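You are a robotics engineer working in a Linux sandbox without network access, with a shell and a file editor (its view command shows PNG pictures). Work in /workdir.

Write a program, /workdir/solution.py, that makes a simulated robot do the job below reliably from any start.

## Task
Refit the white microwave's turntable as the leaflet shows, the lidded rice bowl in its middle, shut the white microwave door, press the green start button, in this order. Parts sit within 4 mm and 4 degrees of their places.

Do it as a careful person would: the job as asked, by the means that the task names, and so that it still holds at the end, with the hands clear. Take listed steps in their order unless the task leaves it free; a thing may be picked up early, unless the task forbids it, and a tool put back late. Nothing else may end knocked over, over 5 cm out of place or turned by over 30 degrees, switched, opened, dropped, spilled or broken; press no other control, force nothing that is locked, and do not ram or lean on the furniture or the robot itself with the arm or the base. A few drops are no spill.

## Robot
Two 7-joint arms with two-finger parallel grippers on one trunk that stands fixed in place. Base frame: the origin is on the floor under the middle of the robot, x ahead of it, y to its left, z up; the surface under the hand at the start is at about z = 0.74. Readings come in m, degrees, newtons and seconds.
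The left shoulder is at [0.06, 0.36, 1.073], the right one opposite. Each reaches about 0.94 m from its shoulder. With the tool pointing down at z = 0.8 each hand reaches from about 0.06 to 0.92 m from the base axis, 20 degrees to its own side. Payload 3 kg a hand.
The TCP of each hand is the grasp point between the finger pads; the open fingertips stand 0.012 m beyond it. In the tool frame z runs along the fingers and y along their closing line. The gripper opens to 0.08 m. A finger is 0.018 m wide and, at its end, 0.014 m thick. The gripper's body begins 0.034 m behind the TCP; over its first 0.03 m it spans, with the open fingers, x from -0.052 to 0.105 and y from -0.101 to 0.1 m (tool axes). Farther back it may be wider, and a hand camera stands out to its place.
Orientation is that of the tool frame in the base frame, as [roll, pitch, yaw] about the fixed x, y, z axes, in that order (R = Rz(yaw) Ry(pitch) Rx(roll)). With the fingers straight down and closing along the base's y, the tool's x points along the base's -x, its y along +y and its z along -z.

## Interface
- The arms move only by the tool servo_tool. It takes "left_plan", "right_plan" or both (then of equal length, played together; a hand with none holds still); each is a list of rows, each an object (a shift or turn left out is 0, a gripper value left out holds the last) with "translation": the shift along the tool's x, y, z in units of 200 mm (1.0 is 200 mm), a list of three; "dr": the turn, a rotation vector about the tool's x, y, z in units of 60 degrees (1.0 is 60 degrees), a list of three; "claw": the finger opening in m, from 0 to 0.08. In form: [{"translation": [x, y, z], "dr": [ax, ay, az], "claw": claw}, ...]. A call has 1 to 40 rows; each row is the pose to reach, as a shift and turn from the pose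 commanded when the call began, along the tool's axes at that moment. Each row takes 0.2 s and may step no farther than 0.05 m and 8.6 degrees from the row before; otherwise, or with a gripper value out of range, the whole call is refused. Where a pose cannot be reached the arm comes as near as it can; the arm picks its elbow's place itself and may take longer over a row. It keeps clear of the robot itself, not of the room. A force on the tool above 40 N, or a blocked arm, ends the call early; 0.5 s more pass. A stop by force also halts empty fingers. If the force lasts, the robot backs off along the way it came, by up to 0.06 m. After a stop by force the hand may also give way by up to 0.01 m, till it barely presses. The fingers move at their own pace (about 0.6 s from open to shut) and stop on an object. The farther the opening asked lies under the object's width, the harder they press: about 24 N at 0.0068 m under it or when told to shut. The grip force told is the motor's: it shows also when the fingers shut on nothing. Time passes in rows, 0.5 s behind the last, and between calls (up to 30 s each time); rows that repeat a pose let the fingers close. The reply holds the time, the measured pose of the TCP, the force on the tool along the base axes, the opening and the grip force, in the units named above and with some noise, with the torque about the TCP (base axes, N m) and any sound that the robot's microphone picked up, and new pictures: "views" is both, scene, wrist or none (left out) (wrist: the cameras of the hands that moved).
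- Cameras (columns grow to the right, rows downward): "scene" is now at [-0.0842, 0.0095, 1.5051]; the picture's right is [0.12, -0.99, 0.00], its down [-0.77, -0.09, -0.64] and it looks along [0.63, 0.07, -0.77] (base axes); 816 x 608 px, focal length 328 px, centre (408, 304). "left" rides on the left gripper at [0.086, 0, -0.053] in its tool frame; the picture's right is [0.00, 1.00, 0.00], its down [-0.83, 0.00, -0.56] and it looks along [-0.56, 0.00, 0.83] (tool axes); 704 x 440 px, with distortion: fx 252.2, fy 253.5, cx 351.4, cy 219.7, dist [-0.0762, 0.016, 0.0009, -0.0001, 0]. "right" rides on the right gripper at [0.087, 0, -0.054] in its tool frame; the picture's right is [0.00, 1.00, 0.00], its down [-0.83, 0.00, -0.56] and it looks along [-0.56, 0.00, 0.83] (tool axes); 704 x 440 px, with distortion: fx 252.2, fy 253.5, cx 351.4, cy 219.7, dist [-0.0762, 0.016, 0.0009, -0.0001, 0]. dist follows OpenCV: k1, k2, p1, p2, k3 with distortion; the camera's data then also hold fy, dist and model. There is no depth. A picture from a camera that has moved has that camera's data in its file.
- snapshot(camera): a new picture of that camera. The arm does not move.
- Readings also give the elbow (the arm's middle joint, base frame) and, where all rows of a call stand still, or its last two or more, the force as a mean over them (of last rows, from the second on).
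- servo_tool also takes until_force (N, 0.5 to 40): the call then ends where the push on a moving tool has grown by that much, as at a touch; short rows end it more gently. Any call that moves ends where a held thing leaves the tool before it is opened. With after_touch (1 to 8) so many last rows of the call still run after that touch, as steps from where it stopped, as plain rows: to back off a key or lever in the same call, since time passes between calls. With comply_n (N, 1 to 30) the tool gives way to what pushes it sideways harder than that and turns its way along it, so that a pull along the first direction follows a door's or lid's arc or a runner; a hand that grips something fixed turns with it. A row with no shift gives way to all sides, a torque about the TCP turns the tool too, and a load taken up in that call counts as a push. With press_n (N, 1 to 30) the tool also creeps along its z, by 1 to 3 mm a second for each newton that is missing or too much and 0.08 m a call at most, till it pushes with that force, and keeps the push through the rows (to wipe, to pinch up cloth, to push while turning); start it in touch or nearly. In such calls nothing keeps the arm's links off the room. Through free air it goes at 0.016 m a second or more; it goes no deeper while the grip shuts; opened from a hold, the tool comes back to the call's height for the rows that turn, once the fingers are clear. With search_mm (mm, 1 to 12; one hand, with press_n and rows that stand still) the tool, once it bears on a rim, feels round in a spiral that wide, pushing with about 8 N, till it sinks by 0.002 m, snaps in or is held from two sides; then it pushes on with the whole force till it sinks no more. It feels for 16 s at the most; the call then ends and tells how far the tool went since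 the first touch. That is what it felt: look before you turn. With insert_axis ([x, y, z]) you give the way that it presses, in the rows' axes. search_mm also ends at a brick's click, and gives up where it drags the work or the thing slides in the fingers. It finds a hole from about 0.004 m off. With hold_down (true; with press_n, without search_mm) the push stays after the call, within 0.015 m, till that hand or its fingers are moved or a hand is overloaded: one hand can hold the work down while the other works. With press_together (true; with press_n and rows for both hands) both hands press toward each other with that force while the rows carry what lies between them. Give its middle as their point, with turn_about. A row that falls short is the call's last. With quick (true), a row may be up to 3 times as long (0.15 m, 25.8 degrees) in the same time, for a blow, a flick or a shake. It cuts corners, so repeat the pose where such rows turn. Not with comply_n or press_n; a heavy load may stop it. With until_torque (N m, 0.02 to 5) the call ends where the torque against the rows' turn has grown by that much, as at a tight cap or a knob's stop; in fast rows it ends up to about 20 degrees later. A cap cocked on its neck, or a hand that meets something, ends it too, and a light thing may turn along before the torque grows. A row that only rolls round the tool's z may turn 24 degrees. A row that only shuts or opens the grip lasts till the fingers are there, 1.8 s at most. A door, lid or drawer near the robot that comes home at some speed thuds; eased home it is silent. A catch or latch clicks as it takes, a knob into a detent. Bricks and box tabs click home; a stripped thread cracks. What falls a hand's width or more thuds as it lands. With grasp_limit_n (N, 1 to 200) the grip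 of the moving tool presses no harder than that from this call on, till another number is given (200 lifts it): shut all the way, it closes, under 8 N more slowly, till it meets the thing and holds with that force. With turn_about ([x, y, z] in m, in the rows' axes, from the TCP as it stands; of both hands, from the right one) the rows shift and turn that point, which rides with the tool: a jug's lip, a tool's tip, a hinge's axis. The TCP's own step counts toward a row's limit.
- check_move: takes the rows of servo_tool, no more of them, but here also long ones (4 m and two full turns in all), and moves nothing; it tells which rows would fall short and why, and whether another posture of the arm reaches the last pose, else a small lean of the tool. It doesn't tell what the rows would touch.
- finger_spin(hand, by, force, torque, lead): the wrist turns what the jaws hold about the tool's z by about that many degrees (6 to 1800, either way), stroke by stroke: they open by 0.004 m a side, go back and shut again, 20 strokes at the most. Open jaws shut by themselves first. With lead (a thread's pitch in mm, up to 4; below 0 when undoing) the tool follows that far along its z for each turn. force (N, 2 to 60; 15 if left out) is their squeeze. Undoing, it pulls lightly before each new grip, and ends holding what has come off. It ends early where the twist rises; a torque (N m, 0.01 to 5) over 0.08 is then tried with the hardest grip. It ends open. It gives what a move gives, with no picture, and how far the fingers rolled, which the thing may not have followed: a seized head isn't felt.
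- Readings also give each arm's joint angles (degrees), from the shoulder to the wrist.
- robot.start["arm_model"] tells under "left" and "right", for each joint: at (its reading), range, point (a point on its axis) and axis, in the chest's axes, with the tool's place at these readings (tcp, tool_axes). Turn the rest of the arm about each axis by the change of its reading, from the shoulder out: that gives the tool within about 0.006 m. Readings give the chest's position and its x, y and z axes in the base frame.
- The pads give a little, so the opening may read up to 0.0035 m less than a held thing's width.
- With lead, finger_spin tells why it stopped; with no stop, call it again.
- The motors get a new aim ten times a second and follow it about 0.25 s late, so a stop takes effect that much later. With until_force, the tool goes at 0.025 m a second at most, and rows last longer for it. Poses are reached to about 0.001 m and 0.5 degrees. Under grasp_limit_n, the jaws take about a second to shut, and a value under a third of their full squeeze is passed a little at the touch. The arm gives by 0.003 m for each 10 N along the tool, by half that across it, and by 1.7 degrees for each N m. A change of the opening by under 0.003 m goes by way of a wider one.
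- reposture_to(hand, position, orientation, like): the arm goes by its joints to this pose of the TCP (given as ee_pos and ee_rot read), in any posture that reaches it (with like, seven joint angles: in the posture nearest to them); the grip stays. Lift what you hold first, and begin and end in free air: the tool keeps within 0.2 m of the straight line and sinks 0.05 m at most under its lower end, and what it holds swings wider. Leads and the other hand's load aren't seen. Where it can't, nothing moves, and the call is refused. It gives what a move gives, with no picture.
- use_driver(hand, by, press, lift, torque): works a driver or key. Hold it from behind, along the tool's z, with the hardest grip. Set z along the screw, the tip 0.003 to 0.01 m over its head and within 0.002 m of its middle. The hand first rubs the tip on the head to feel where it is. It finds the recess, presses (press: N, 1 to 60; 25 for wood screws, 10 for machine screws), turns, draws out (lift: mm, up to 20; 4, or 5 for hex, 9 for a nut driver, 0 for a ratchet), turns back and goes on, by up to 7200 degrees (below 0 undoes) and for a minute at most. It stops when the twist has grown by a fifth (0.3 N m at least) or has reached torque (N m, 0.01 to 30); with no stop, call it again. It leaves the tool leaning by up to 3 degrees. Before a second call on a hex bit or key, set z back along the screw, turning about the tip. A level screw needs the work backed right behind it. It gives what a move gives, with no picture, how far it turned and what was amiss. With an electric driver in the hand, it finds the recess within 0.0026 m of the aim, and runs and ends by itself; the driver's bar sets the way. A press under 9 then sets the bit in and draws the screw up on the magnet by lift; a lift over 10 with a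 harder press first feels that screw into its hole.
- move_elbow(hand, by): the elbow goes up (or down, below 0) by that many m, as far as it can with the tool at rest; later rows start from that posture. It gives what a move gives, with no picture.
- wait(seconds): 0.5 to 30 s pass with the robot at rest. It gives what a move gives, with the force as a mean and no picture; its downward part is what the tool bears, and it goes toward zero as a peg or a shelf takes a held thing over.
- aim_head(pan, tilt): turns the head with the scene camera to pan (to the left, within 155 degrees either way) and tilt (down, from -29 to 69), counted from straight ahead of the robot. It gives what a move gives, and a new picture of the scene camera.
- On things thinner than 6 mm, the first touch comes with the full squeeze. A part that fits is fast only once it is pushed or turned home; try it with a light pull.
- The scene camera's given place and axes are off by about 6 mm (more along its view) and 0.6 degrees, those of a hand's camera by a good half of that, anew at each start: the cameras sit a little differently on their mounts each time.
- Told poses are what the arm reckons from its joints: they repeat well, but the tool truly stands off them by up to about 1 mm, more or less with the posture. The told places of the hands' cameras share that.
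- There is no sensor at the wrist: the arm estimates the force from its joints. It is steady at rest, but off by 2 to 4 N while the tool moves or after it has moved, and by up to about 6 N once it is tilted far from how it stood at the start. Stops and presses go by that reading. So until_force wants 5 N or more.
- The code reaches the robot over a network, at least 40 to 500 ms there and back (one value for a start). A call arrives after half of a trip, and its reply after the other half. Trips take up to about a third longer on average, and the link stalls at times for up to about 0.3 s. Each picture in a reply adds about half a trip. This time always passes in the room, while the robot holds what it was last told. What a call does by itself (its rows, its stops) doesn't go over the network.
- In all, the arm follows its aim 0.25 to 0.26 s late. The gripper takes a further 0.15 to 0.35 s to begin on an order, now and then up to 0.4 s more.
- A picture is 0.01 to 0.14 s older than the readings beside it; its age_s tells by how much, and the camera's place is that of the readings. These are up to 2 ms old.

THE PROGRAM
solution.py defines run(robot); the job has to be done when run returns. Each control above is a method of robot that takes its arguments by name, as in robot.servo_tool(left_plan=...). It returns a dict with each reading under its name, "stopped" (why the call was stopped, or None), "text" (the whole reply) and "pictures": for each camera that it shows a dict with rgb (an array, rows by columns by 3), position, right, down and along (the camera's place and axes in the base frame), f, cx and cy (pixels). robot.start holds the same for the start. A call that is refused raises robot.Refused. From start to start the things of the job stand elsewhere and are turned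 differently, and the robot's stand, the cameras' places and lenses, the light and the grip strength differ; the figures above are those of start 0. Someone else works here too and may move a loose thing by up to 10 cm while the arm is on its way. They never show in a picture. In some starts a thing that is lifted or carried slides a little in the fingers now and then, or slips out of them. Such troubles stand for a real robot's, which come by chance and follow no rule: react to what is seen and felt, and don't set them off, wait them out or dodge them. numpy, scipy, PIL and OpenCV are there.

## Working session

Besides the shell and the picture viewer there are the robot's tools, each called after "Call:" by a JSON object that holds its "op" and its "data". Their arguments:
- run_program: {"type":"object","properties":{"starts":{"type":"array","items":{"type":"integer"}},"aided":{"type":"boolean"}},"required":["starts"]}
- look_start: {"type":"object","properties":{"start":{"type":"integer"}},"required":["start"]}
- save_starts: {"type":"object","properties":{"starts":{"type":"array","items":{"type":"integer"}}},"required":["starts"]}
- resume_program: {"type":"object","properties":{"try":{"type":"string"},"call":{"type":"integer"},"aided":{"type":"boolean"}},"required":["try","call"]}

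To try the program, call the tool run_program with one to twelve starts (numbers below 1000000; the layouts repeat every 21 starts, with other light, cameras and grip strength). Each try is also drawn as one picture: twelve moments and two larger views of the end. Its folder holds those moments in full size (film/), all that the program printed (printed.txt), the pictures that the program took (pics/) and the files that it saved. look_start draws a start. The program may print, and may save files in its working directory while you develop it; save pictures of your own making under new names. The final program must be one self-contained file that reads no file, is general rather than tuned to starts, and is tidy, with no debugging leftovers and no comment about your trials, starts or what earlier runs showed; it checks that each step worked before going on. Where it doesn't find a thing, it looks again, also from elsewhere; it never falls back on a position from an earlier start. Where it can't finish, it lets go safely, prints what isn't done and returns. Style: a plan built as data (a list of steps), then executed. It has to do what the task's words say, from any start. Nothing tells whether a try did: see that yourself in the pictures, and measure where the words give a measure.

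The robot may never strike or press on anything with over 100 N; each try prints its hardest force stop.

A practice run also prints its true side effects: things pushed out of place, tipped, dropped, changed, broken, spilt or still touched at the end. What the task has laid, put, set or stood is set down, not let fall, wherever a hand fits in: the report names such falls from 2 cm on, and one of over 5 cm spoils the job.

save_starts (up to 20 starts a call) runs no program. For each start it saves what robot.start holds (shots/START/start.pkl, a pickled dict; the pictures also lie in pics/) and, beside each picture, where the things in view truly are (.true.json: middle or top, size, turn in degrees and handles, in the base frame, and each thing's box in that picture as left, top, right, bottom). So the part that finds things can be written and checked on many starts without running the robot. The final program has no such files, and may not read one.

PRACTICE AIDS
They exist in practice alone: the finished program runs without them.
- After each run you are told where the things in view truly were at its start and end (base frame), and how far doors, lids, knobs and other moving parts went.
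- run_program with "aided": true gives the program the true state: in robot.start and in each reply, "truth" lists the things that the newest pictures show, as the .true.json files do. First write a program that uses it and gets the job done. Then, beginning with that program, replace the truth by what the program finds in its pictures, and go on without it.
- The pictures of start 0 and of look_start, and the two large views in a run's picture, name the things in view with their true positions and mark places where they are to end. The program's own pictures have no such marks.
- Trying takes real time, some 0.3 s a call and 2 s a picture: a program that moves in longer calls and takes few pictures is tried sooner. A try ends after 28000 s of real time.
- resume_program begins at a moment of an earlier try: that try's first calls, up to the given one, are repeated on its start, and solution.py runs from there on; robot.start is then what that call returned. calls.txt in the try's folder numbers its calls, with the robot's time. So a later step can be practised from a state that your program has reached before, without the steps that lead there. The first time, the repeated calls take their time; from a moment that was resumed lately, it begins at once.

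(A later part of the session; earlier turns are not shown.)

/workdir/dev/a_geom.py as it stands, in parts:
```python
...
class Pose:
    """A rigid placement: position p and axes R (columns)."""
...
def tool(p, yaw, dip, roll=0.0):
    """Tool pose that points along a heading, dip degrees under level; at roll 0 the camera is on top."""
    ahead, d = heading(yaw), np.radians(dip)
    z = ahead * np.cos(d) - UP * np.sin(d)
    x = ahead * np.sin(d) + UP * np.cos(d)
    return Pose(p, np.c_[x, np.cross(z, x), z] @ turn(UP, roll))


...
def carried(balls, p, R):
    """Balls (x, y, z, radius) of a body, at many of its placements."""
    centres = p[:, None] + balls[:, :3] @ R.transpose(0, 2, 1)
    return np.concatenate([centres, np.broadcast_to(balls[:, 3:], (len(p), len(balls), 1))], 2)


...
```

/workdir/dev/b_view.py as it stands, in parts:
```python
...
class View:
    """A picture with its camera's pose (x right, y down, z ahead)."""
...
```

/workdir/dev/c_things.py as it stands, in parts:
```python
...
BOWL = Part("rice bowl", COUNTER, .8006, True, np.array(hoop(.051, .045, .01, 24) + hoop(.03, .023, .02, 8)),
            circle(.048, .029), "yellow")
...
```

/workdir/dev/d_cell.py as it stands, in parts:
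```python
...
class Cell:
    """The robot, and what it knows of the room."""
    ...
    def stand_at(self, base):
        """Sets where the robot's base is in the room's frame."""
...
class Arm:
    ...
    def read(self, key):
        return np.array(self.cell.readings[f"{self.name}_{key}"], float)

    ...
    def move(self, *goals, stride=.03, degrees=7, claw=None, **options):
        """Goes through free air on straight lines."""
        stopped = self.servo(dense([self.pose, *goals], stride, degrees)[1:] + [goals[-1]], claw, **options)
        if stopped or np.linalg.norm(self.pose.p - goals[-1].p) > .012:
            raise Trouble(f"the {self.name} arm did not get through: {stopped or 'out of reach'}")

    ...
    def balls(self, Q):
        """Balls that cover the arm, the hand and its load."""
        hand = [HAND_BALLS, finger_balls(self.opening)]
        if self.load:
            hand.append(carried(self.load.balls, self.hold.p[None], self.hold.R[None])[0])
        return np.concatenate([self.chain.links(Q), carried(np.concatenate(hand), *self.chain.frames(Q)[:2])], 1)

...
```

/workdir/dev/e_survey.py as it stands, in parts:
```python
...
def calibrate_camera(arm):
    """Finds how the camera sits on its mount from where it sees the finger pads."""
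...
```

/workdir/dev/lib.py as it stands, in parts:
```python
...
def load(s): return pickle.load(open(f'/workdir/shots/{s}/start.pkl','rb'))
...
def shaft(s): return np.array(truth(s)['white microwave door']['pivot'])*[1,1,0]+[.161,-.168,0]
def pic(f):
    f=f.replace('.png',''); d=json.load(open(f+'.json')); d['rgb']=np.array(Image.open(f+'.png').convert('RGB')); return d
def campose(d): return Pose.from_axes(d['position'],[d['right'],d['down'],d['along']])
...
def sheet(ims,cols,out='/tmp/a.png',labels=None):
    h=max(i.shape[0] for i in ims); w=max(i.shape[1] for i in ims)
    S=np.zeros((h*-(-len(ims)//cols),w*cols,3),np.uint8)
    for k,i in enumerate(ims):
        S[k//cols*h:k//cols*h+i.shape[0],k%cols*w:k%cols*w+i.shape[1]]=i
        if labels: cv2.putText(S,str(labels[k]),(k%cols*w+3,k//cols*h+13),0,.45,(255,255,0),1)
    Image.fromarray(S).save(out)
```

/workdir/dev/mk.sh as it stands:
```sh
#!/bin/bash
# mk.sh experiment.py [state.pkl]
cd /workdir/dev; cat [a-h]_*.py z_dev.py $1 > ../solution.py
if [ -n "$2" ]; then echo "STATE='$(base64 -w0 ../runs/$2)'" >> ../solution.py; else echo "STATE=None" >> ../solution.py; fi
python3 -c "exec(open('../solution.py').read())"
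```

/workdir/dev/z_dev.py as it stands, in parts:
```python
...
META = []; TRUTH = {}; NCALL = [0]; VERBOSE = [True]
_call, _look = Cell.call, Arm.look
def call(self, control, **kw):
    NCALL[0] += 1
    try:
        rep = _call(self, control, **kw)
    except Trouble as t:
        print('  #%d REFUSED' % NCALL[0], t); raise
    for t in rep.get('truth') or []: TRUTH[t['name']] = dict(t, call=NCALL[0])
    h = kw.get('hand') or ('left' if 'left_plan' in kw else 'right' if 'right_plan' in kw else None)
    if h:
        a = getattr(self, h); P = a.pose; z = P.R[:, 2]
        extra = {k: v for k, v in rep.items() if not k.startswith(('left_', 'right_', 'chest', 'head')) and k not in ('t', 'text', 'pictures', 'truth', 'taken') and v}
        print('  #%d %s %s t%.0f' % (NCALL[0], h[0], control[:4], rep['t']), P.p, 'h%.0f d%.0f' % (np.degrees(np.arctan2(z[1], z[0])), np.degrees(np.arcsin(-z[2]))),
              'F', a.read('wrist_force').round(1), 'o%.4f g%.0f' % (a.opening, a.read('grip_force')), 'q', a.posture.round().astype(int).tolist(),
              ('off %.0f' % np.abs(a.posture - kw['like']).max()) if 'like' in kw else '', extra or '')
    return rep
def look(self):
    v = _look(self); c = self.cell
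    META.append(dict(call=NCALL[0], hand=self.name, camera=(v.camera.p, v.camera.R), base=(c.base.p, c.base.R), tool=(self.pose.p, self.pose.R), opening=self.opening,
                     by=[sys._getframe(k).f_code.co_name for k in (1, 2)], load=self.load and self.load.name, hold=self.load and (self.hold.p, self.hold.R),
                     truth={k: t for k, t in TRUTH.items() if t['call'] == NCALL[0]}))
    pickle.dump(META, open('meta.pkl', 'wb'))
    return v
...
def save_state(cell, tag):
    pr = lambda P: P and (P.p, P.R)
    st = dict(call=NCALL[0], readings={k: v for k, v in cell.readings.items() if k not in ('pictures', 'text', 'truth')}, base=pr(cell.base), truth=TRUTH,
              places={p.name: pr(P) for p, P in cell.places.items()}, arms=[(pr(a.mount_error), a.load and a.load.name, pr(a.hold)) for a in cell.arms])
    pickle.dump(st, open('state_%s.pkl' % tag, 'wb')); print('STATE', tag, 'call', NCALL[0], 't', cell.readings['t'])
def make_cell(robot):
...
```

Call:
{"op": "run_program", "data": {"starts": [0,3,14,15], "aided": true}}

```text
start 0: the program crashed; ended at 9 s after 2 calls; force stops 1, the hardest at 52 N; side effects: none; picture: runs/011_start0/film.png
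truly, at the start (base frame, m): roller ring middle [0.498, 0.214, 0.747], turned -86.0 degrees; small glass turntable middle [0.643, -0.276, 0.784], turned -85.0 degrees; bowl of lemon rice middle [0.442, 0.026, 0.767], turned -90.0 degrees; splatter lid middle [0.525, -0.112, 0.758], turned -85.0 degrees; drive coupler middle [0.513, 0.175, 0.746], turned -93.0 degrees; white microwave door middle [0.402, 0.315, 0.89], turned to 90.0 degrees (shut 0.0, open 90.0); green start button middle [0.566, -0.085, 0.812], slid to -0.0 (shut 0.0, open 0.003); white microwave time dial middle [0.559, -0.063, 0.89], turned to 0.0 degrees (shut 0.0, open 300.0); turntable leaflet middle [0.717, 0.105, 1.153], turned -90.0 degrees; red stop button middle [0.566, -0.041, 0.812], slid to -0.0 (shut 0.0, open 0.003); drying stand middle [0.643, -0.276, 0.76], turned -85.0 degrees
truly, at the end (base frame, m): roller ring middle [0.498, 0.214, 0.747], turned -86.0 degrees; small glass turntable middle [0.643, -0.276, 0.784], turned -85.0 degrees; bowl of lemon rice middle [0.442, 0.026, 0.767], turned -90.0 degrees; splatter lid middle [0.525, -0.112, 0.758], turned -85.0 degrees; drive coupler middle [0.513, 0.175, 0.746], turned -93.0 degrees; white microwave door middle [0.402, 0.315, 0.89], turned to 90.0 degrees (shut 0.0, open 90.0); green start button middle [0.566, -0.085, 0.812], slid to -0.0 (shut 0.0, open 0.003)
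truly, parts that move: white microwave door turns from 0 (shut) to 90 (open) degrees: 90 at the start, 90 to 90 on the way, 90 at the end; green start button slides from 0 (shut) to 3 (open) mm: -0 at the start, -0 to -0 on the way, -0 at the end; white microwave time dial turns from 0 (shut) to 300 (open) degrees: 0 at the start, 0 to 0 on the way, 0 at the end; red stop button slides from 0 (shut) to 3 (open) mm: -0 at the start, -0 to -0 on the way, -0 at the end
  #1 l serv t4 [0.3469 0.3602 1.2961] h90 d90 F [-0.4  0.9  0.5] o0.0800 g0 q [2, -45, -1, 125, -1, 100, 1]  {"left joints allow a turn about the tool's z of": [340.0, -250.0]}
  #2 r serv t9 [ 0.345  -0.3394  1.283 ] h117 d90 F [-2.   5.3 -2. ] o0.0800 g0 q [14, -46, -6, 127, -4, 99, 9]  {'stopped': 'stopped in row 20 (right hand): the force on the tool passed its limit at 52 N (the readings are from after the stop); the commanded pose is now the measured one', "right joints allow a turn about the tool's z of": [230.0, -320.0], 'stops so far': '1, the hardest at 52 N', 'stopped in row 20 (right hand)': 'the force on the tool passed its limit at 52 N (the readings are from after the stop); the commanded pose is now the measured one'}
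Traceback (most recent call last):
  File "solution.py", line 714, in run
    withdraw_hands(cell)
    ~~~~~~~~~~~~~~^^^^^^
  File "solution.py", line 635, in withdraw_hands
    arm.move(high, Pose((parked.p[0], *high.p[1:]), here.R), parked, claw=.08)
    ~~~~~~~~^^^^^^^^^^^^^^^^^^^^^^^^^^^^^^^^^^^^^^^^^^^^^^^^^^^^^^^^^^^^^^^^^^
  File "solution.py", line 517, in move
    raise Trouble(f"the {self.name} arm did not get through: {stopped or 'out of reach'}")
<run_path>.Trouble: the right arm did not get through: stopped in row 20 (right hand): the force on the tool passed its limit at 52 N (the readings are from after the stop); the commanded pose is now the measured one

start 3: the program ran to its end; ended at 166 s after 65 calls; force stops 0; side effects: none; picture: runs/011_start3/film.png
truly, at the start (base frame, m): roller ring middle [0.524, 0.179, 0.747], turned -78.0 degrees; small glass turntable middle [0.67, -0.351, 0.784], turned -97.0 degrees; bowl of lemon rice middle [0.492, -0.024, 0.767], turned -90.0 degrees; splatter lid middle [0.589, -0.165, 0.758], turned -97.0 degrees; drive coupler middle [0.613, 0.028, 0.746], turned -92.0 degrees; white microwave door middle [0.452, 0.265, 0.89], turned to 90.0 degrees (shut 0.0, open 90.0); green start button middle [0.616, -0.135, 0.812], slid to -0.0 (shut 0.0, open 0.003); white microwave time dial middle [0.609, -0.113, 0.89], turned to 0.0 degrees (shut 0.0, open 300.0); turntable leaflet middle [0.767, 0.055, 1.153], turned -90.0 degrees; red stop button middle [0.616, -0.091, 0.812], slid to -0.0 (shut 0.0, open 0.003); drying stand middle [0.67, -0.351, 0.76], turned -97.0 degrees
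truly, at the end (base frame, m): roller ring middle [0.524, 0.179, 0.747], turned -78.0 degrees; small glass turntable middle [0.67, -0.351, 0.784], turned -97.0 degrees; bowl of lemon rice middle [0.492, -0.046, 0.767], turned -98.0 degrees; splatter lid middle [0.589, -0.165, 0.758], turned -97.0 degrees; drive coupler middle [0.613, 0.028, 0.746], turned -92.0 degrees; white microwave door middle [0.452, 0.265, 0.89], turned to 90.0 degrees (shut 0.0, open 90.0); green start button middle [0.616, -0.135, 0.812], slid to -0.0 (shut 0.0, open 0.003)
truly, parts that move: white microwave door turns from 0 (shut) to 90 (open) degrees: 90 at the start, 90 to 90 on the way, 90 at the end; green start button slides from 0 (shut) to 3 (open) mm: -0 at the start, -0 to -0 on the way, -0 at the end; white microwave time dial turns from 0 (shut) to 300 (open) degrees: 0 at the start, 0 to 0 on the way, 0 at the end; red stop button slides from 0 (shut) to 3 (open) mm: -0 at the start, -0 to -0 on the way, -0 at the end; turntable drive shaft turns from 0 (shut) to 90 (open) degrees: 0 at the start, 0 to 0 on the way, 0 at the end
[0.6 1.1 1.4] o0.0796 g0 q [85, 41, -54, 128, -92, 23, 16] off 2 
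  #43 l repo t120 [-0.2545  0.0099  0.8434] h35 d46 F [0.5 0.5 0.9] o0.0796 g0 q [98, 40, -62, 138, -38, 14, 22] off 1 
  #44 l repo t121 [-0.2353  0.0358  0.8505] h42 d46 F [-0.3  0.4 -0.6] o0.0796 g0 q [96, 41, -63, 137, -28, 17, 25] off 1 
  #45 l repo t123 [-0.2754 -0.0223  0.8516] h142 d76 F [ 0.5  1.3 -0.4] o0.0796 g0 q [71, 28, -40, 122, 20, 53, 24] off 2 
  #46 l repo t125 [-0.2183 -0.0363  0.8234] h-105 d84 F [ 0.4 -0.6 -0.1] o0.0796 g0 q [82, 45, -54, 117, 60, 48, 47] off 2 
  #47 l repo t128 [-0.2196  0.0504  0.8102] h28 d60 F [0.8 1.6 1. ] o0.0796 g0 q [96, 57, -57, 131, 71, 17, 96] off 0 
  #48 l repo t130 [-0.1198 -0.0432  0.8373] h-13 d47 F [0.7 2.3 0.5] o0.0796 g0 q [91, 70, -63, 110, 122, 25, 89] off 4 
  #49 l repo t131 [-0.1098 -0.0329  0.8389] h-11 d45 F [1.  1.8 0.8] o0.0796 g0 q [90, 71, -63, 109, 125, 23, 89] off 4 
  #50 l repo t133 [-0.0799  0.0008  0.8297] h-15 d30 F [ 2.3  1.9 -1.4] o0.0796 g0 q [91, 88, -70, 109, 160, 32, 101] off 6 
  #52 l repo t137 [-0.1781 -0.0279  0.8264] h-47 d67 F [2.7 0.8 0.3] o0.0796 g0 q [90, 59, -65, 120, 98, 48, 77] off 4 
  #53 l repo t140 [-0.2258  0.0635  0.8205] h73 d71 F [ 0.3  0.8 -0.3] o0.0796 g0 q [93, 57, -65, 126, 50, 43, 65] off 2 
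  #54 l repo t142 [-0.1985  0.004   0.9022] h58 d47 F [-0.1  0.7  0.2] o0.0796 g0 q [99, 51, -68, 122, 5, 40, 43] off 1 
  #55 l repo t145 [-0.2071 -0.0136  0.97  ] h29 d15 F [1.1 1.2 1.4] o0.0796 g0 q [106, 35, -69, 131, -78, 40, 9] off 1 
  #56 l repo t147 [-0.2499 -0.0501  0.95  ] h-0 d10 F [1.6 2.9 1.2] o0.0796 g0 q [108, 25, -65, 140, -125, 45, -8] off 2 
  #58 l repo t150 [-0.2384 -0.2721  1.0855] h10 d5 F [ 0.9  0.7 -0.7] o0.0796 g0 q [97, 31, -43, 104, -84, 56, -55] off 2 
  #59 l repo t152 [-0.2043 -0.3752  0.9947] h7 d29 F [-0.2  2.4 -0.2] o0.0796 g0 q [83, 50, -36, 78, -45, 42, -91] off 2 
  #60 l repo t154 [-0.1756 -0.4585  0.9102] h-20 d45 F [2.2 2.6 1.4] o0.0796 g0 q [70, 69, -30, 52, -7, 27, -128] off 4 
  #62 l repo t158 [-0.2197 -0.3432  1.1279] h1 d65 F [0.5 0.1 0.7] o0.0796 g0 q [65, 34, -16, 68, -13, 64, -99] off 3 
  #63 l repo t160 [-0.3216 -0.1042  1.2086] h116 d72 F [ 0.3  0.1 -0.2] o0.0796 g0 q [55, 7, -12, 87, -5, 103, -130] off 1 
  #64 l repo t163 [-0.3339  0.1113  1.2812] h158 d81 F [-1.  -0.5  0. ] o0.0796 g0 q [28, -19, -6, 106, -2, 102, -65] off 0 
  #65 l repo t166 [-0.4364  0.2481  1.2953] h91 d90 F [ 1.4  1.1 -0.1] o0.0796 g0 q [0, -45, 0, 125, 0, 100, 0] off 0

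start 14: the program ran to its end; ended at 121 s after 50 calls; force stops 0; side effects: none; picture: runs/011_start14/film.png
truly, at the start (base frame, m): roller ring middle [0.575, 0.019, 0.747], turned -89.0 degrees; small glass turntable middle [0.666, -0.492, 0.784], turned -88.0 degrees; bowl of lemon rice middle [0.492, -0.174, 0.767], turned -90.0 degrees; splatter lid middle [0.558, -0.32, 0.758], turned -88.0 degrees; drive coupler middle [0.418, -0.067, 0.746], turned 90.0 degrees; white microwave door middle [0.452, 0.115, 0.89], turned to 90.0 degrees (shut 0.0, open 90.0); green start button middle [0.616, -0.285, 0.812], slid to -0.0 (shut 0.0, open 0.003); white microwave time dial middle [0.609, -0.263, 0.89], turned to 0.0 degrees (shut 0.0, open 300.0); red stop button middle [0.616, -0.241, 0.812], slid to -0.0 (shut 0.0, open 0.003); turntable leaflet middle [0.805, -0.1, 1.153], turned -88.0 degrees; drying stand middle [0.666, -0.492, 0.76], turned -88.0 degrees
truly, at the end (base frame, m): roller ring middle [0.575, 0.019, 0.747], turned -89.0 degrees; small glass turntable middle [0.666, -0.492, 0.784], turned -88.0 degrees; bowl of lemon rice middle [0.492, -0.174, 0.767], turned -90.0 degrees; splatter lid middle [0.558, -0.32, 0.758], turned -88.0 degrees; drive coupler middle [0.418, -0.067, 0.746], turned 90.0 degrees; white microwave door middle [0.452, 0.115, 0.89], turned to 90.0 degrees (shut 0.0, open 90.0); green start button middle [0.616, -0.285, 0.812], slid to -0.0 (shut 0.0, open 0.003)
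truly, parts that move: white microwave door turns from 0 (shut) to 90 (open) degrees: 90 at the start, 90 to 90 on the way, 90 at the end; green start button slides from 0 (shut) to 3 (open) mm: -0 at the start, -0 to -0 on the way, -0 at the end; white microwave time dial turns from 0 (shut) to 300 (open) degrees: 0 at the start, 0 to 0 on the way, 0 at the end; red stop button slides from 0 (shut) to 3 (open) mm: -0 at the start, -0 to -0 on the way, -0 at the end; turntable drive shaft turns from 0 (shut) to 90 (open) degrees: 0 at the start, 0 to 0 on the way, 0 at the end
5 F [ 0.4 -0.7  0.3] o0.0798 g0 q [-16, 35, 49, 130, -126, 39, -54] off 2 
  #29 r repo t69 [-0.3421 -0.0183  0.8406] h-4 d36 F [0.4 0.7 0.4] o0.0798 g0 q [-13, 28, 59, 146, -119, 63, -31] off 3 
  #30 r repo t70 [-0.37   -0.0271  0.8001] h0 d40 F [0.1 1.4 1.1] o0.0798 g0 q [-11, 32, 55, 148, -126, 62, -31] off 3 
  #32 r repo t73 [-0.3072 -0.0128  0.9938] h2 d4 F [-0.5  1.3  1.8] o0.0798 g0 q [-12, 2, 64, 151, -126, 70, -33] off 4 
  #33 r repo t75 [-0.3434  0.0169  1.133 ] h11 d-29 F [1.  1.6 2.7] o0.0798 g0 q [-21, -27, 80, 154, -128, 80, -36] off 1 
  #34 r repo t78 [-0.3448 -0.2847  1.2769] h-75 d3 F [-0.1  3.   3.8] o0.0798 g0 q [-10, -36, 39, 139, -64, 90, -18] off 1 
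  #35 r repo t80 [-0.434  -0.3204  1.2966] h117 d90 F [-0.9 -0.7  0.4] o0.0798 g0 q [0, -45, 0, 125, 0, 100, 0] off 0 
  #36 l repo t83 [-0.2336  0.3849  1.3238] h29 d66 F [-0.3  1.9 -1.4] o0.0798 g0 q [29, -24, -17, 112, -23, 74, 8] off 2 
  #37 l repo t86 [-0.0893  0.2241  1.3571] h18 d36 F [-1.1  2.5 -0.4] o0.0798 g0 q [51, -4, -29, 98, -46, 48, 13] off 5 
  #38 l repo t88 [-0.1312 -0.078   1.3818] h-9 d8 F [0.5 3.1 1.8] o0.0798 g0 q [80, 16, -46, 84, -70, 24, 19] off 3 
  #39 l repo t89 [-0.3379 -0.2298  0.9552] h-35 d37 F [0.4 1.3 2.3] o0.0798 g0 q [87, 36, -37, 101, -86, 3, 16] off 3 
  #40 l repo t92 [-0.1939 -0.0935  0.8877] h-11 d26 F [0.4 3.6 1.6] o0.0798 g0 q [96, 65, -67, 96, -104, -3, 7] off 5 
  #41 l repo t94 [-0.1302  0.0001  0.8596] h-0 d20 F [1.2 2.  0.2] o0.0798 g0 q [95, 86, -79, 94, -105, -9, 12] off 4 
TROUBLE the left arm found no free way
TROUBLE the left arm found no free way
  #43 l repo t109 [-0.1935 -0.0718  0.8883] h-8 d23 F [-0.3  3.8  0.8] o0.0798 g0 q [97, 60, -63, 102, -105, 6, -2] off 3 
  #44 l repo t111 [-0.2052 -0.0656  0.9562] h-3 d13 F [1.4 3.  0.5] o0.0798 g0 q [90, 37, -45, 112, -106, 36, -20] off 2 
  #45 l repo t113 [-0.2502 -0.0501  0.9498] h-0 d10 F [0.6 2.4 1.3] o0.0798 g0 q [90, 30, -38, 120, -106, 49, -27] off 2 
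TROUBLE the left arm has no room for its move
  #47 l repo t115 [-0.268   0.0706  1.0824] h37 d10 F [0.  2.5 0. ] o0.0798 g0 q [74, 9, -18, 123, -78, 83, -4] off 2 
  #48 l repo t117 [-0.4042  0.2089  1.1822] h74 d19 F [-3.1  1.  -1.6] o0.0798 g0 q [60, -12, -2, 127, -50, 116, 20] off 2 
  #49 l repo t119 [-0.4074  0.3325  1.2158] h108 d55 F [-1.3 -1.3 -2.1] o0.0798 g0 q [32, -28, -2, 126, -25, 108, 10] off 1 
  #50 l repo t121 [-0.4356  0.3995  1.2956] h-153 d90 F [-0.6 -0.9 -1.8] o0.0798 g0 q [0, -45, 0, 125, 0, 100, 0] off 0

start 15: the program ran to its end; ended at 104 s after 57 calls; force stops 0; side effects: none; picture: runs/011_start15/film.png
truly, at the start (base frame, m): roller ring middle [0.434, 0.135, 0.747], turned -90.0 degrees; small glass turntable middle [0.645, -0.331, 0.784], turned -76.0 degrees; bowl of lemon rice middle [0.407, -0.028, 0.767], turned -94.0 degrees; splatter lid middle [0.502, -0.188, 0.758], turned -76.0 degrees; drive coupler middle [0.456, 0.109, 0.746], turned -64.0 degrees; white microwave door middle [0.352, 0.265, 0.89], turned to 90.0 degrees (shut 0.0, open 90.0); green start button middle [0.516, -0.135, 0.812], slid to -0.0 (shut 0.0, open 0.003); white microwave time dial middle [0.509, -0.113, 0.89], turned to 0.0 degrees (shut 0.0, open 300.0); red stop button middle [0.516, -0.091, 0.812], slid to -0.0 (shut 0.0, open 0.003); turntable leaflet middle [0.672, 0.049, 1.153], turned -89.0 degrees; turntable drive shaft middle [0.681, 0.11, 0.787], turned to 0.0 degrees (shut 0.0, open 90.0); drying stand middle [0.645, -0.331, 0.76], turned -76.0 degrees
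truly, at the end (base frame, m): roller ring middle [0.434, 0.135, 0.747], turned -90.0 degrees; small glass turntable middle [0.645, -0.331, 0.784], turned -76.0 degrees; bowl of lemon rice middle [0.407, -0.028, 0.767], turned -94.0 degrees; splatter lid middle [0.502, -0.188, 0.758], turned -76.0 degrees; drive coupler middle [0.456, 0.109, 0.746], turned -64.0 degrees; white microwave door middle [0.352, 0.265, 0.89], turned to 90.0 degrees (shut 0.0, open 90.0); green start button middle [0.516, -0.135, 0.812], slid to -0.0 (shut 0.0, open 0.003)
truly, parts that move: white microwave door turns from 0 (shut) to 90 (open) degrees: 90 at the start, 90 to 90 on the way, 90 at the end; green start button slides from 0 (shut) to 3 (open) mm: -0 at the start, -0 to -0 on the way, -0 at the end; white microwave time dial turns from 0 (shut) to 300 (open) degrees: 0 at the start, 0 to 0 on the way, 0 at the end; red stop button slides from 0 (shut) to 3 (open) mm: -0 at the start, -0 to -0 on the way, -0 at the end; turntable drive shaft turns from 0 (shut) to 90 (open) degrees: 0 at the start, 0 to 0 on the way, 0 at the end
0.0911  0.9986] h-32 d29 F [ 0.1  0.3 -2.7] o0.0795 g0 q [44, 11, 16, 125, -71, 73, -20] off 3 
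  #36 r repo t64 [-0.2748 -0.2864  1.1674] h-77 d27 F [-2.1  0.5 -1. ] o0.0795 g0 q [34, -12, 17, 126, -45, 107, 8] off 2 
  #37 r repo t65 [-0.2914 -0.4001  1.2205] h-105 d57 F [-1.7  2.5  0.7] o0.0795 g0 q [17, -28, 8, 125, -22, 103, 4] off 1 
  #38 r repo t66 [-0.3334 -0.468   1.2956] h27 d90 F [-1.6 -0.6 -1.3] o0.0795 g0 q [0, -45, 0, 125, 0, 100, 0] off 0 
  #39 l repo t68 [-0.2359  0.2     1.3185] h52 d46 F [ 1.8 -0.7 -2.2] o0.0798 g0 q [29, -39, 0, 128, -44, 83, 4] off 2 
  #40 l repo t70 [-0.2274 -0.0164  1.3699] h16 d7 F [ 0.2 -0.1 -2.1] o0.0798 g0 q [48, -32, 4, 131, -84, 66, 4] off 0 
  #41 l repo t72 [-0.2167 -0.1785  1.1172] h-11 d16 F [ 0.4 -1.1 -1.1] o0.0798 g0 q [69, -6, -14, 134, -108, 46, 3] off 4 
  #42 l repo t73 [-0.306  -0.1776  0.869 ] h-26 d35 F [ 3.  -0.8 -0.5] o0.0798 g0 q [94, 18, -36, 137, -133, 27, -1] off 4 
  #43 l repo t75 [-0.1297  0.0005  0.8597] h-0 d20 F [ 0.4 -0.8 -0.6] o0.0798 g0 q [97, 41, -59, 134, -137, 31, 13] off 1 
TROUBLE the left arm found no free way
TROUBLE the left arm has no room for its move
  #45 l repo t84 [-0.2503 -0.0501  0.9501] h0 d10 F [ 1.6 -1.3 -1.9] o0.0798 g0 q [94, 3, -38, 154, -117, 66, -20] off 3 
  #47 l repo t86 [-0.2485 -0.1838  1.0434] h10 d21 F [ 1.3 -0.3 -1.2] o0.0798 g0 q [95, 6, -31, 129, -83, 62, -49] off 1 
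  #48 l repo t87 [-0.3278 -0.3349  1.1572] h-3 d43 F [ 1.6 -1.1 -3.1] o0.0798 g0 q [94, 9, -22, 105, -49, 58, -78] off 5 
  #49 l repo t89 [-0.2198 -0.4147  1.0448] h-9 d48 F [ 1.1 -0.9 -2.1] o0.0798 g0 q [86, 35, -28, 86, -29, 40, -101] off 3 
  #50 l repo t90 [-0.1047 -0.439   0.9103] h-20 d45 F [ 0.1 -1.  -1.7] o0.0798 g0 q [76, 62, -33, 68, -8, 21, -126] off 4 
  #52 l repo t94 [-0.2432 -0.4326  0.9726] h-47 d58 F [ 0.9 -0.1 -0.2] o0.0798 g0 q [91, 41, -34, 93, 26, 23, -125] off 1 
  #53 l repo t96 [-0.2483 -0.3036  1.1733] h-76 d68 F [ 0.9 -1.1 -1.8] o0.0798 g0 q [68, 8, -14, 100, 12, 52, -80] off 2 
  #54 l repo t97 [-0.3368 -0.099   1.349 ] h-51 d74 F [ 0.7 -1.8 -2. ] o0.0798 g0 q [49, -26, 1, 108, 1, 81, -36] off 1 
  #55 l repo t100 [-0.5044  0.0935  1.3975] h30 d62 F [ 1.  -1.9 -2.2] o0.0798 g0 q [82, -49, 2, 113, -29, 124, 41] off 55 
  #56 l repo t102 [-0.4095  0.1338  1.3416] h67 d75 F [ 0.4 -2.1 -0.4] o0.0798 g0 q [39, -47, 2, 119, -14, 112, 19] off 2 
  #57 l repo t104 [-0.3341  0.2519  1.2954] h-135 d90 F [ 1.6 -1.7 -1.3] o0.0798 g0 q [0, -45, 0, 125, 0, 100, 0] off 0
```

```bash
cd /workdir/dev; cat >> lib.py <<'E'
def views(run):
    run=glob.glob('/workdir/runs/'+run)[0]; M=pickle.load(open(run+'/meta.pkl','rb'))
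    fs=[f for f in sorted(glob.glob(run+'/pics/*.png'),key=lambda f:int(os.path.basename(f).split('_')[0])) if not os.path.basename(f).startswith('000')][-len(M):]
    out=[]
    for m,f in zip(M,fs):
        assert m['hand'] in f
        d=pic(f); v=View(d,Pose(*m['camera'])); v.m=m; v.tool=Pose(*m['tool']); v.base=Pose(*m['base']); v.told=campose(d); v.call=m['call']; v.d=d; v.start=int(run.split('start')[-1].split('_')[0]); out.append(v)
    return out
E
ls ../runs/011_start3 ../runs/011_start3/pics | tr '\n' ' '; grep -h -E "microwave|TROUBLE|^\[" ../runs/011_start{3,14,15}/printed.txt; python3 - <<'E'
from lib import *
for v in views('011_start3'): print(v.call,v.m['hand'],v.tool.p,v.m['truth'].get('bowl of lemon rice',{}).get('centre'))
E
sed -n 12,46p ../runs/011_start3/printed.txt | cut -c1-150
```

```text
../runs/011_start3: calls.txt film film.png meta.pkl pics printed.txt solution.py  ../runs/011_start3/pics: 000_left.json 000_left.png 000_right.json 000_right.png 000_scene.json 000_scene.png 004_left.json 004_left.png 006_left.json 006_left.png 009_right.json 009_right.png 011_right.json 011_right.png 015_right.json 015_right.png 022_right.json 022_right.png 027_right.json 027_right.png 033_right.json 033_right.png 037_right.json 037_right.png 040_right.json 040_right.png 042_right.json 042_right.png 053_left.json 053_left.png 066_left.json 066_left.png 073_left.json 073_left.png 078_left.json 078_left.png [-0.0017  0.0021  0.001 ]
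[ 0.0051 -0.0002 -0.0048]
microwave [ 0.7804  0.1066 -0.0001] -0.6689427318686932 0.7836023
TROUBLE the right arm found no free way
TROUBLE the right arm found no free way
TROUBLE the right arm found no free way
TROUBLE the left arm found no free way
[0.0029 0.0002 0.0063]
[-0.0042  0.0032  0.0071]
microwave [ 0.7818 -0.04   -0.0001] -0.07183764590111782 0.82887465
TROUBLE the right arm found no free way
TROUBLE the right arm found no free way
TROUBLE the right arm has no room for its move
TROUBLE the left arm found no free way
TROUBLE the left arm found no free way
TROUBLE the left arm has no room for its move
[0.0013 0.0018 0.0035]
[-0.0004 -0.0009  0.0058]
microwave [ 0.68    0.1081 -0.0002] -0.059910877235781465 0.7629758
TROUBLE the right arm found no free way
TROUBLE the right arm found no free way
TROUBLE the left arm found no free way
TROUBLE the left arm has no room for its move
3 left [0.3465 0.3601 1.2954] [0.492, -0.024, 0.767]
5 left [0.3465 0.3602 1.2954] [0.492, -0.024, 0.767]
7 right [ 0.347  -0.3594  1.2954] [0.492, -0.024, 0.767]
9 right [ 0.347  -0.3594  1.2954] [0.492, -0.024, 0.767]
12 right [ 0.33   -0.2005  1.1502] [0.492, -0.024, 0.767]
17 right [-0.1296  0.0001  0.8608] [0.492, -0.024, 0.767]
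21 right [-0.0096 -0.0006  0.815 ] [0.492, -0.024, 0.767]
26 right [-0.238  -0.2742  0.7999] [0.492, -0.038, 0.767]
29 right [-0.3168 -0.1332  0.8402] [0.492, -0.038, 0.767]
31 right [-0.2908  0.0004  0.8397] [0.492, -0.038, 0.767]
33 right [-0.2002 -0.0802  0.7998] [0.492, -0.046, 0.767]
41 left [-0.13  0.    0.86] [0.492, -0.046, 0.767]
51 left [-0.0799  0.0008  0.8297] [0.492, -0.046, 0.767]
57 left [-0.2499 -0.0501  0.95  ] [0.492, -0.046, 0.767]
61 left [-0.1756 -0.4585  0.9102] [0.492, -0.046, 0.767]
  #14 r repo t32 [-0.1971 -0.0085  0.9731] h-11 d24 F [0.8 2.6 0. ] o0.0800 g0 q [38, 28, 15, 108, -95, 59, -28] off 1 
  #15 r repo t34 [-0.1404  0.0049  0.8808] h-2 d19 F [ 2.4  0.7 -0.3] o0.0800 g0 q [36, 43, 13, 98, -115, 55, -37] off 1 
  #16 r repo t35 [-0.1296  0.0001  0.8608] h-0 d20 F [2.  0.5 0.1] o0.0800 g0 q [35, 45, 11, 96, -118, 52, -41] off 1 
  #18 r repo t40 [-0.0561 -0.0075  0.8315] h-1 d21 F [ 1.7  2.9 -0.3] o0.0800 g0 q [17, 61, 31, 82, -128, 56, -58] off 3 
  #19 r repo t42 [-0.0391  0.0093  0.8299] h1 d23 F [ 1.7  0.1 -0.3] o0.0800 g0 q [12, 69, 41, 75, -134, 55, -65] off 5 
  #20 r repo t44 [-0.0096 -0.0006  0.815 ] h-0 d30 F [ 2.   3.3 -0.4] o0.0800 g0 q [5, 82, 57, 67, -137, 56, -77] off 6 
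TROUBLE the right arm found no free way
TROUBLE the right arm found no free way
TROUBLE the right arm found no free way
  #22 r repo t68 [-0.0956 -0.0046  0.8269] h3 d25 F [1.6 2.2 0.7] o0.0800 g0 q [2, 67, 52, 92, -140, 63, -59] off 2 
  #23 r repo t70 [-0.1482  0.0032  0.8396] h6 d21 F [ 2.3  1.4 -0.7] o0.0800 g0 q [4, 60, 49, 102, -141, 67, -46] off 1 
  #24 r repo t72 [-0.224  -0.1132  0.8355] h10 d23 F [ 2.1  2.1 -0.6] o0.0800 g0 q [1, 36, 39, 129, -144, 60, -24] off 2 
  #25 r repo t73 [-0.238  -0.2742  0.7999] h0 d35 F [ 1.5  4.6 -1.6] o0.0800 g0 q [-8, 28, 32, 140, -145, 48, -25] off 2 
  #27 r repo t75 [-0.2618 -0.1984  0.8299] h3 d35 F [ 3.1  0.7 -0.5] o0.0800 g0 q [-4, 25, 38, 139, -135, 48, -31] off 2 
  #28 r repo t77 [-0.3168 -0.1332  0.8402] h10 d40 F [2.2 1.9 0.2] o0.0800 g0 q [-2, 25, 45, 139, -127, 44, -38] off 2 
  #30 r repo t79 [-0.2908  0.0004  0.8397] h10 d45 F [ 1.   0.  -0.4] o0.0800 g0 q [11, 39, 42, 118, -110, 47, -56] off 2 
  #32 r repo t82 [-0.2002 -0.0802  0.7998] h0 d40 F [2.  3.2 0.5] o0.0800 g0 q [10, 43, 33, 114, -118, 47, -47] off 0 
  #34 r repo t86 [-0.2513 -0.1455  1.0387] h-30 d37 F [ 2.1  3.3 -1.2] o0.0800 g0 q [21, 5, 26, 126, -68, 60, -39] off 2 
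  #35 r repo t88 [-0.2762 -0.3874  1.1973] h-71 d53 F [ 2.8  4.7 -1.9] o0.0800 g0 q [10, -21, 13, 126, -33, 80, -20] off 1 
  #36 r repo t90 [-0.4278 -0.4713  1.2949] h91 d90 F [0.4 2.4 0.4] o0.0800 g0 q [0, -45, 0, 125, 0, 100, 0] off 0 
  #37 l repo t93 [-0.2156  0.1481  1.2009] h50 d45 F [-0.3  2.4  0.9] o0.0796 g0 q [36, -17, -10, 125, -51, 67, 7] off 2 
  #38 l repo t96 [-0.2735 -0.188   0.9961] h-6 d29 F [-0.6  1.4  0.3] o0.0796 g0 q [66, 11, -17, 126, -101, 35, 10] off 4 
  #39 l repo t98 [-0.2094 -0.1074  0.8687] h-5 d20 F [1.  2.2 0.6] o0.0796 g0 q [76, 32, -35, 124, -130, 38, 14] off 3 
  #40 l repo t99 [-0.13  0.    0.86] h-0 d20 F [1.5 2.4 1. ] o0.0796 g0 q [76, 45, -50, 118, -144, 28, 11] off 3 
TROUBLE the left arm found no free way
  #42 l repo t117 [-0.2048  0.016   0.8414] h24 d30 F [0.6 1.1 1.4] o0.0796 g0 q [85, 41, -54, 128, -92, 23, 16] off 2 
  #43 l repo t120 [-0.2545  0.0099  0.8434] h35 d46 F [0.5 0.5 0.9] o0.0796 g0 q [98, 40, -62, 138, -38, 14, 22] off 1 
  #44 l repo t121 [-0.2353  0.0358  0.8505] h42 d46 F [-0.3  0.4 -0.6] o0.0796 g0 q [96, 41, -63, 137, -28, 17, 25] off 1 
  #45 l repo t123 [-0.2754 -0.0223  0.8516] h142 d76 F [ 0.5  1.3 -0.4] o0.0796 g0 q [71, 28, -40, 122, 20, 53, 24] off 2 
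  #46 l repo t125 [-0.2183 -0.0363  0.8234] h-105 d84 F [ 0.4 -0.6 -0.1] o0.0796 g0 q [82, 45, -54, 117, 60, 48, 47] off 2 
  #47 l repo t128 [-0.2196  0.0504  0.8102] h28 d60 F [0.8 1.6 1. ] o0.0796 g0 q [96, 57, -57, 131, 71, 17, 96] off 0 
  #48 l repo t130 [-0.1198 -0.0432  0.8373] h-13 d47 F [0.7 2.3 0.5] o0.0796 g0 q [91, 70, -63, 110, 122, 25, 89] off 4 
  #49 l repo t131 [-0.1098 -0.0329  0.8389] h-11 d45 F [1.  1.8 0.8] o0.0796 g0 q [90, 71, -63, 109, 125, 23, 89] off 4 
  #50 l repo t133 [-0.0799  0.0008  0.8297] h-15 d30 F [ 2.3  1.9 -1.4] o0.0796 g0 q [91, 88, -70, 109, 160, 32, 101] off 6 
  #52 l repo t137 [-0.1781 -0.0279  0.8264] h-47 d67 F [2.7 0.8 0.3] o0.0796 g0 q [90, 59, -65, 120, 98, 48, 77] off 4 
```

```bash
cd /workdir/dev; python3 - <<'E'
from lib import *
class R: start=load(3)
c=Cell(R); c.stand_at(Pose(-shaft(3))); a=c.right
B=carried(BOWL.balls,(np.array([[.492,-.024,.74]])-shaft(3)),np.eye(3)[None])[0]
qs=[[5,82,57,67,-137,56,-77],[2,67,52,92,-140,63,-59],[4,60,49,102,-141,67,-46],[1,36,39,129,-144,60,-24],[-8,28,32,140,-145,48,-25],[-4,25,38,139,-135,48,-31],[-2,25,45,139,-127,44,-38],[11,39,42,118,-110,47,-56],[10,43,33,114,-118,47,-47]]
for u,v in zip(qs,qs[1:]):
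    b=a.balls(np.linspace(u,v,20).astype(float))
    d=np.linalg.norm(b[:,:,None,:3]-B[:,:3],axis=-1)-b[:,:,None,3]-B[:,3]
    i=np.unravel_index(d.argmin(),d.shape); print(d.min().round(4),i,b[i[0],i[1]])
for v in views('011_start3'): print(v.call,v.m['truth'].get('bowl of lemon rice',{}).get('yaw'),end='; ')
V=views('011_start3'); sheet([v.rgb.astype(np.uint8) for v in V[5:11]],2)
E
```

```text
0.0213 (np.int64(0), np.int64(10), np.int64(2)) [-0.2253 -0.1008  0.8635  0.05  ]
0.0443 (np.int64(19), np.int64(40), np.int64(3)) [-0.2327 -0.0837  0.8604  0.025 ]
0.0295 (np.int64(13), np.int64(19), np.int64(22)) [-0.2345 -0.1648  0.8352  0.012 ]
0.0108 (np.int64(19), np.int64(13), np.int64(18)) [-0.2848 -0.1819  0.8174  0.012 ]
0.0108 (np.int64(0), np.int64(13), np.int64(18)) [-0.2848 -0.1819  0.8174  0.012 ]
0.0327 (np.int64(0), np.int64(52), np.int64(22)) [-0.2606 -0.1506  0.8334  0.009 ]
0.0355 (np.int64(0), np.int64(53), np.int64(16)) [-0.3108 -0.1704  0.8388  0.009 ]
0.0088 (np.int64(19), np.int64(55), np.int64(0)) [-0.2235 -0.1316  0.8121  0.012 ]
3 -90.0; 5 -90.0; 7 -90.0; 9 -90.0; 12 -90.0; 17 -90.0; 21 -90.0; 26 -94.0; 29 -94.0; 31 -94.0; 33 -98.0; 41 -98.0; 51 -98.0; 57 -98.0; 61 -98.0; 
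```

View /tmp/a.png

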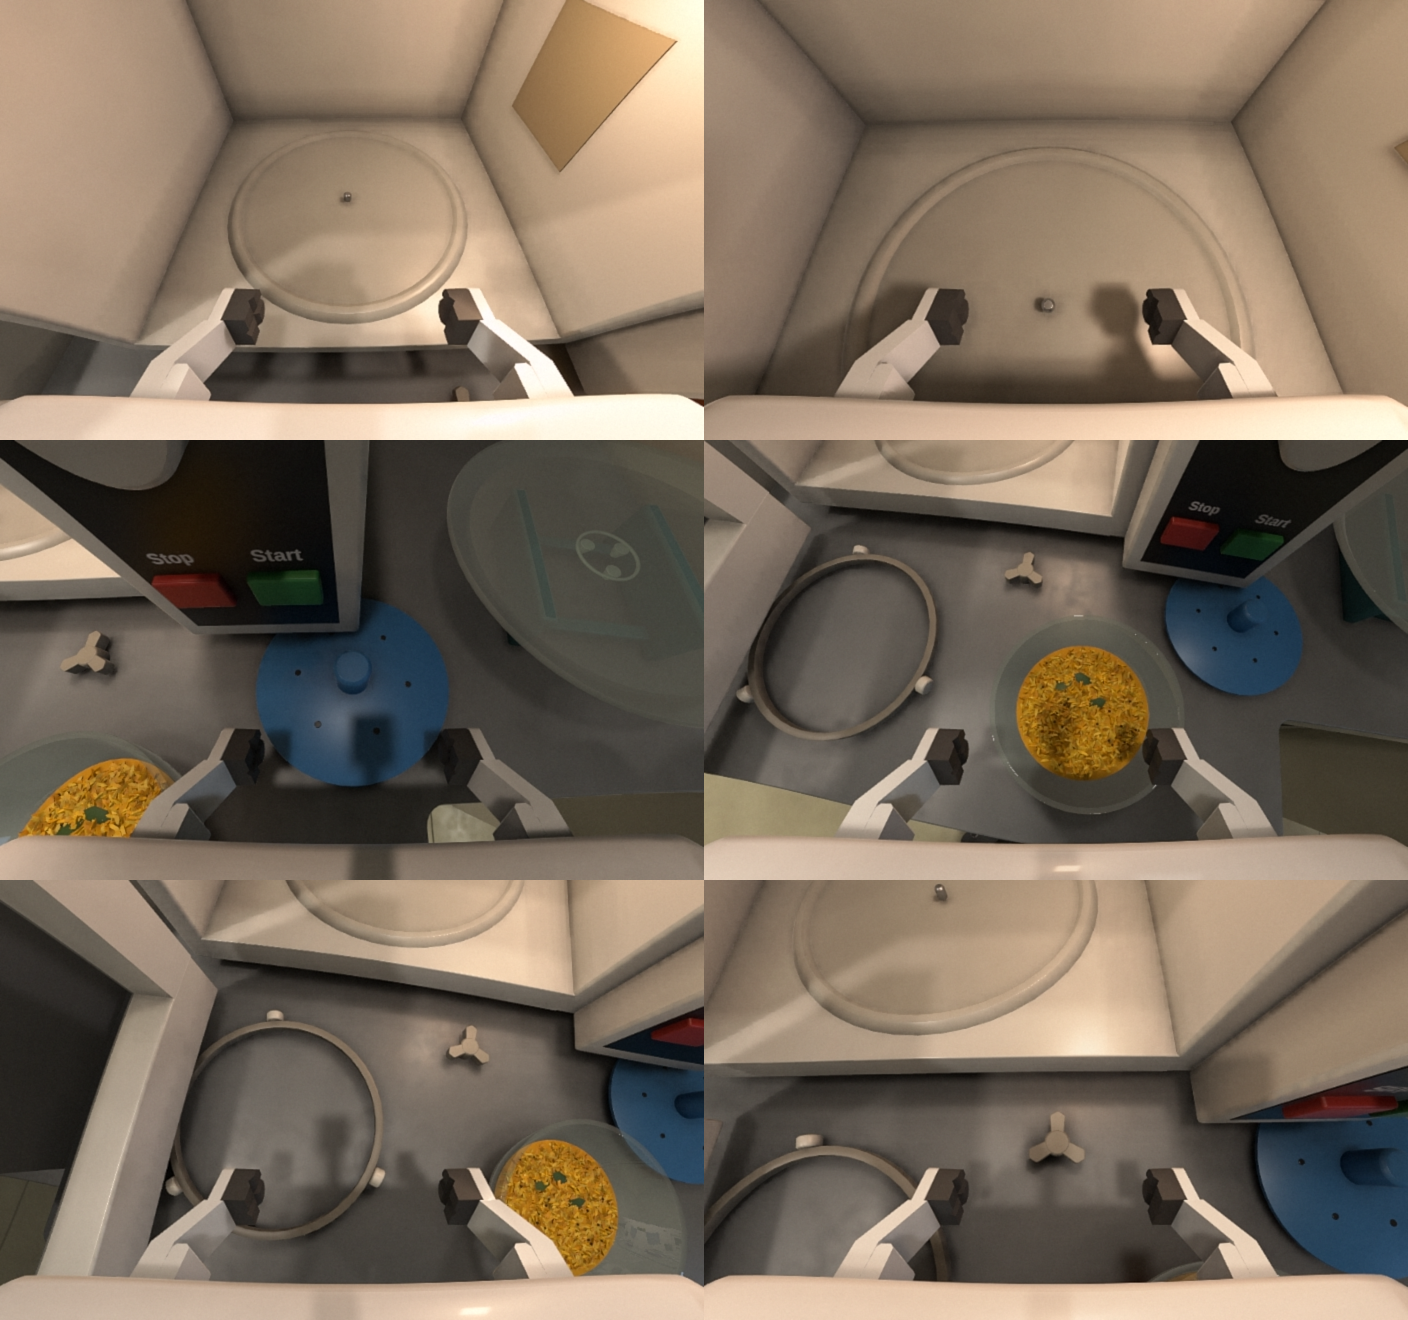

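```bash
cd /workdir/dev; cat > ../solution.py <<'E'
import numpy as np
def run(robot):
    def b():
        r=robot.snapshot(camera='right'); r2=robot.snapshot(camera='left')
        print([(t['centre'],t['yaw']) for t in r['truth']+r2['truth'] if 'bowl' in t['name']][:1])
    print(robot.start['right_ee_pos']); b()
    for k in range(2):
        robot.wait(seconds=1); b()
E
sed -n 20,33p ../runs/011_start3/calls.txt | tr '\n' ';'
```

```text
20 43.5 s reposture_to;21 43.9 s snapshot;22 68.5 s reposture_to;23 69.9 s reposture_to;24 71.9 s reposture_to;25 73.4 s reposture_to;26 73.8 s snapshot;27 75.4 s reposture_to;28 76.9 s reposture_to;29 77.3 s snapshot;30 79.3 s reposture_to;31 79.7 s snapshot;32 82.2 s reposture_to;33 82.6 s snapshot;
```

Call:
{"op": "resume_program", "data": {"try": "011_start3", "call": 24, "aided": true}}

```text
start 3: the program ran to its end; ended at 80 s after 8 calls; force stops 0; side effects: none; picture: runs/012_start3/film.png
truly, at the start (base frame, m): roller ring middle [0.524, 0.179, 0.747], turned -78.0 degrees; small glass turntable middle [0.67, -0.351, 0.784], turned -97.0 degrees; bowl of lemon rice middle [0.492, -0.024, 0.767], turned -90.0 degrees; splatter lid middle [0.589, -0.165, 0.758], turned -97.0 degrees; drive coupler middle [0.613, 0.028, 0.746], turned -92.0 degrees; white microwave door middle [0.452, 0.265, 0.89], turned to 90.0 degrees (shut 0.0, open 90.0); green start button middle [0.616, -0.135, 0.812], slid to -0.0 (shut 0.0, open 0.003); white microwave time dial middle [0.609, -0.113, 0.89], turned to 0.0 degrees (shut 0.0, open 300.0); turntable leaflet middle [0.767, 0.055, 1.153], turned -90.0 degrees; red stop button middle [0.616, -0.091, 0.812], slid to -0.0 (shut 0.0, open 0.003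); drying stand middle [0.67, -0.351, 0.76], turned -97.0 degrees
truly, at the end (base frame, m): roller ring middle [0.524, 0.179, 0.747], turned -78.0 degrees; small glass turntable middle [0.67, -0.351, 0.784], turned -97.0 degrees; bowl of lemon rice middle [0.492, -0.024, 0.767], turned -90.0 degrees; splatter lid middle [0.589, -0.165, 0.758], turned -97.0 degrees; drive coupler middle [0.613, 0.028, 0.746], turned -92.0 degrees; white microwave door middle [0.452, 0.265, 0.89], turned to 90.0 degrees (shut 0.0, open 90.0); green start button middle [0.616, -0.135, 0.812], slid to -0.0 (shut 0.0, open 0.003); red stop button middle [0.616, -0.091, 0.812], slid to -0.0 (shut 0.0, open 0.003); white microwave time dial middle [0.609, -0.113, 0.89], turned to 0.0 degrees (shut 0.0, open 300.0); turntable drive shaft middle [0.781, 0.11, 0.787], turned to 0.0 degrees (shut 0.0, open 90.0); turntable leaflet middle [0.767, 0.055, 1.153], turned -90.0 degrees; drying stand middle [0.67, -0.351, 0.76], turned -97.0 degrees
truly, parts that move: white microwave door turns from 0 (shut) to 90 (open) degrees: 90 at the start, 90 to 90 on the way, 90 at the end; green start button slides from 0 (shut) to 3 (open) mm: -0 at the start, -0 to -0 on the way, -0 at the end; white microwave time dial turns from 0 (shut) to 300 (open) degrees: 0 at the start, 0 to 0 on the way, 0 at the end; red stop button slides from 0 (shut) to 3 (open) mm: -0 at the start, -0 to -0 on the way, -0 at the end; turntable drive shaft turns from 0 (shut) to 90 (open) degrees: 0 at the start, 0 to 0 on the way, 0 at the end
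[0.5553, -0.0041, 0.8355]
[([0.492, -0.024, 0.767], -90.0)]
[([0.492, -0.024, 0.767], -90.0)]
[([0.492, -0.024, 0.767], -90.0)]
```

```bash
cd /workdir/dev; cat > x1.py <<'E'
def run(robot):
    cell=make_cell(robot)
    for a,y in ((cell.left,.2),(cell.right,-.12)):
        P=a.pose; a.move(Pose((*P.p[:2],1.2),P.R),Pose((.35,P.p[1],1.2),P.R),Pose((.38,y,1.2),P.R))
    calibrate_camera(cell.left)
    cell.left.move(tool((.40,.1,1.25),-90,20,-90))
    cell.left.look()
    cell.right.move(tool((.44,-.1,1.2),70,90,180))
    cell.left.look()
    cell.right.look()
E
sed -i "s/^VERBOSE.*//" z_dev.py
python3 - <<'E'
s=open('z_dev.py').read()
s=s.replace("_call, _look = Cell.call, Arm.look\n","""_call, _look = Cell.call, Arm.look
LOG = open('log.txt', 'w', buffering=1); _print = print
def log(*a): _print(*a, file=LOG)
def print(*a): log(*a); _print(*a)
""")
s=s.replace("print('  #%d %s %s","log('  #%d %s %s").replace("print('  #%d REFUSED'","log('  #%d REFUSED'").replace("; print('STATE'","; log('STATE'")
s=s.replace("('left_', 'right_', 'chest', 'head')","('left', 'right', 'chest', 'head', 'stopped in', 'stops so')")
open('z_dev.py','w').write(s)
E
sed -i 's/^python3 -c .*/cd \/tmp; python3 -c "exec(open(\\"\/workdir\/solution.py\\").read())"/' mk.sh; ./mk.sh x1.py
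```

```text
(no output)
```

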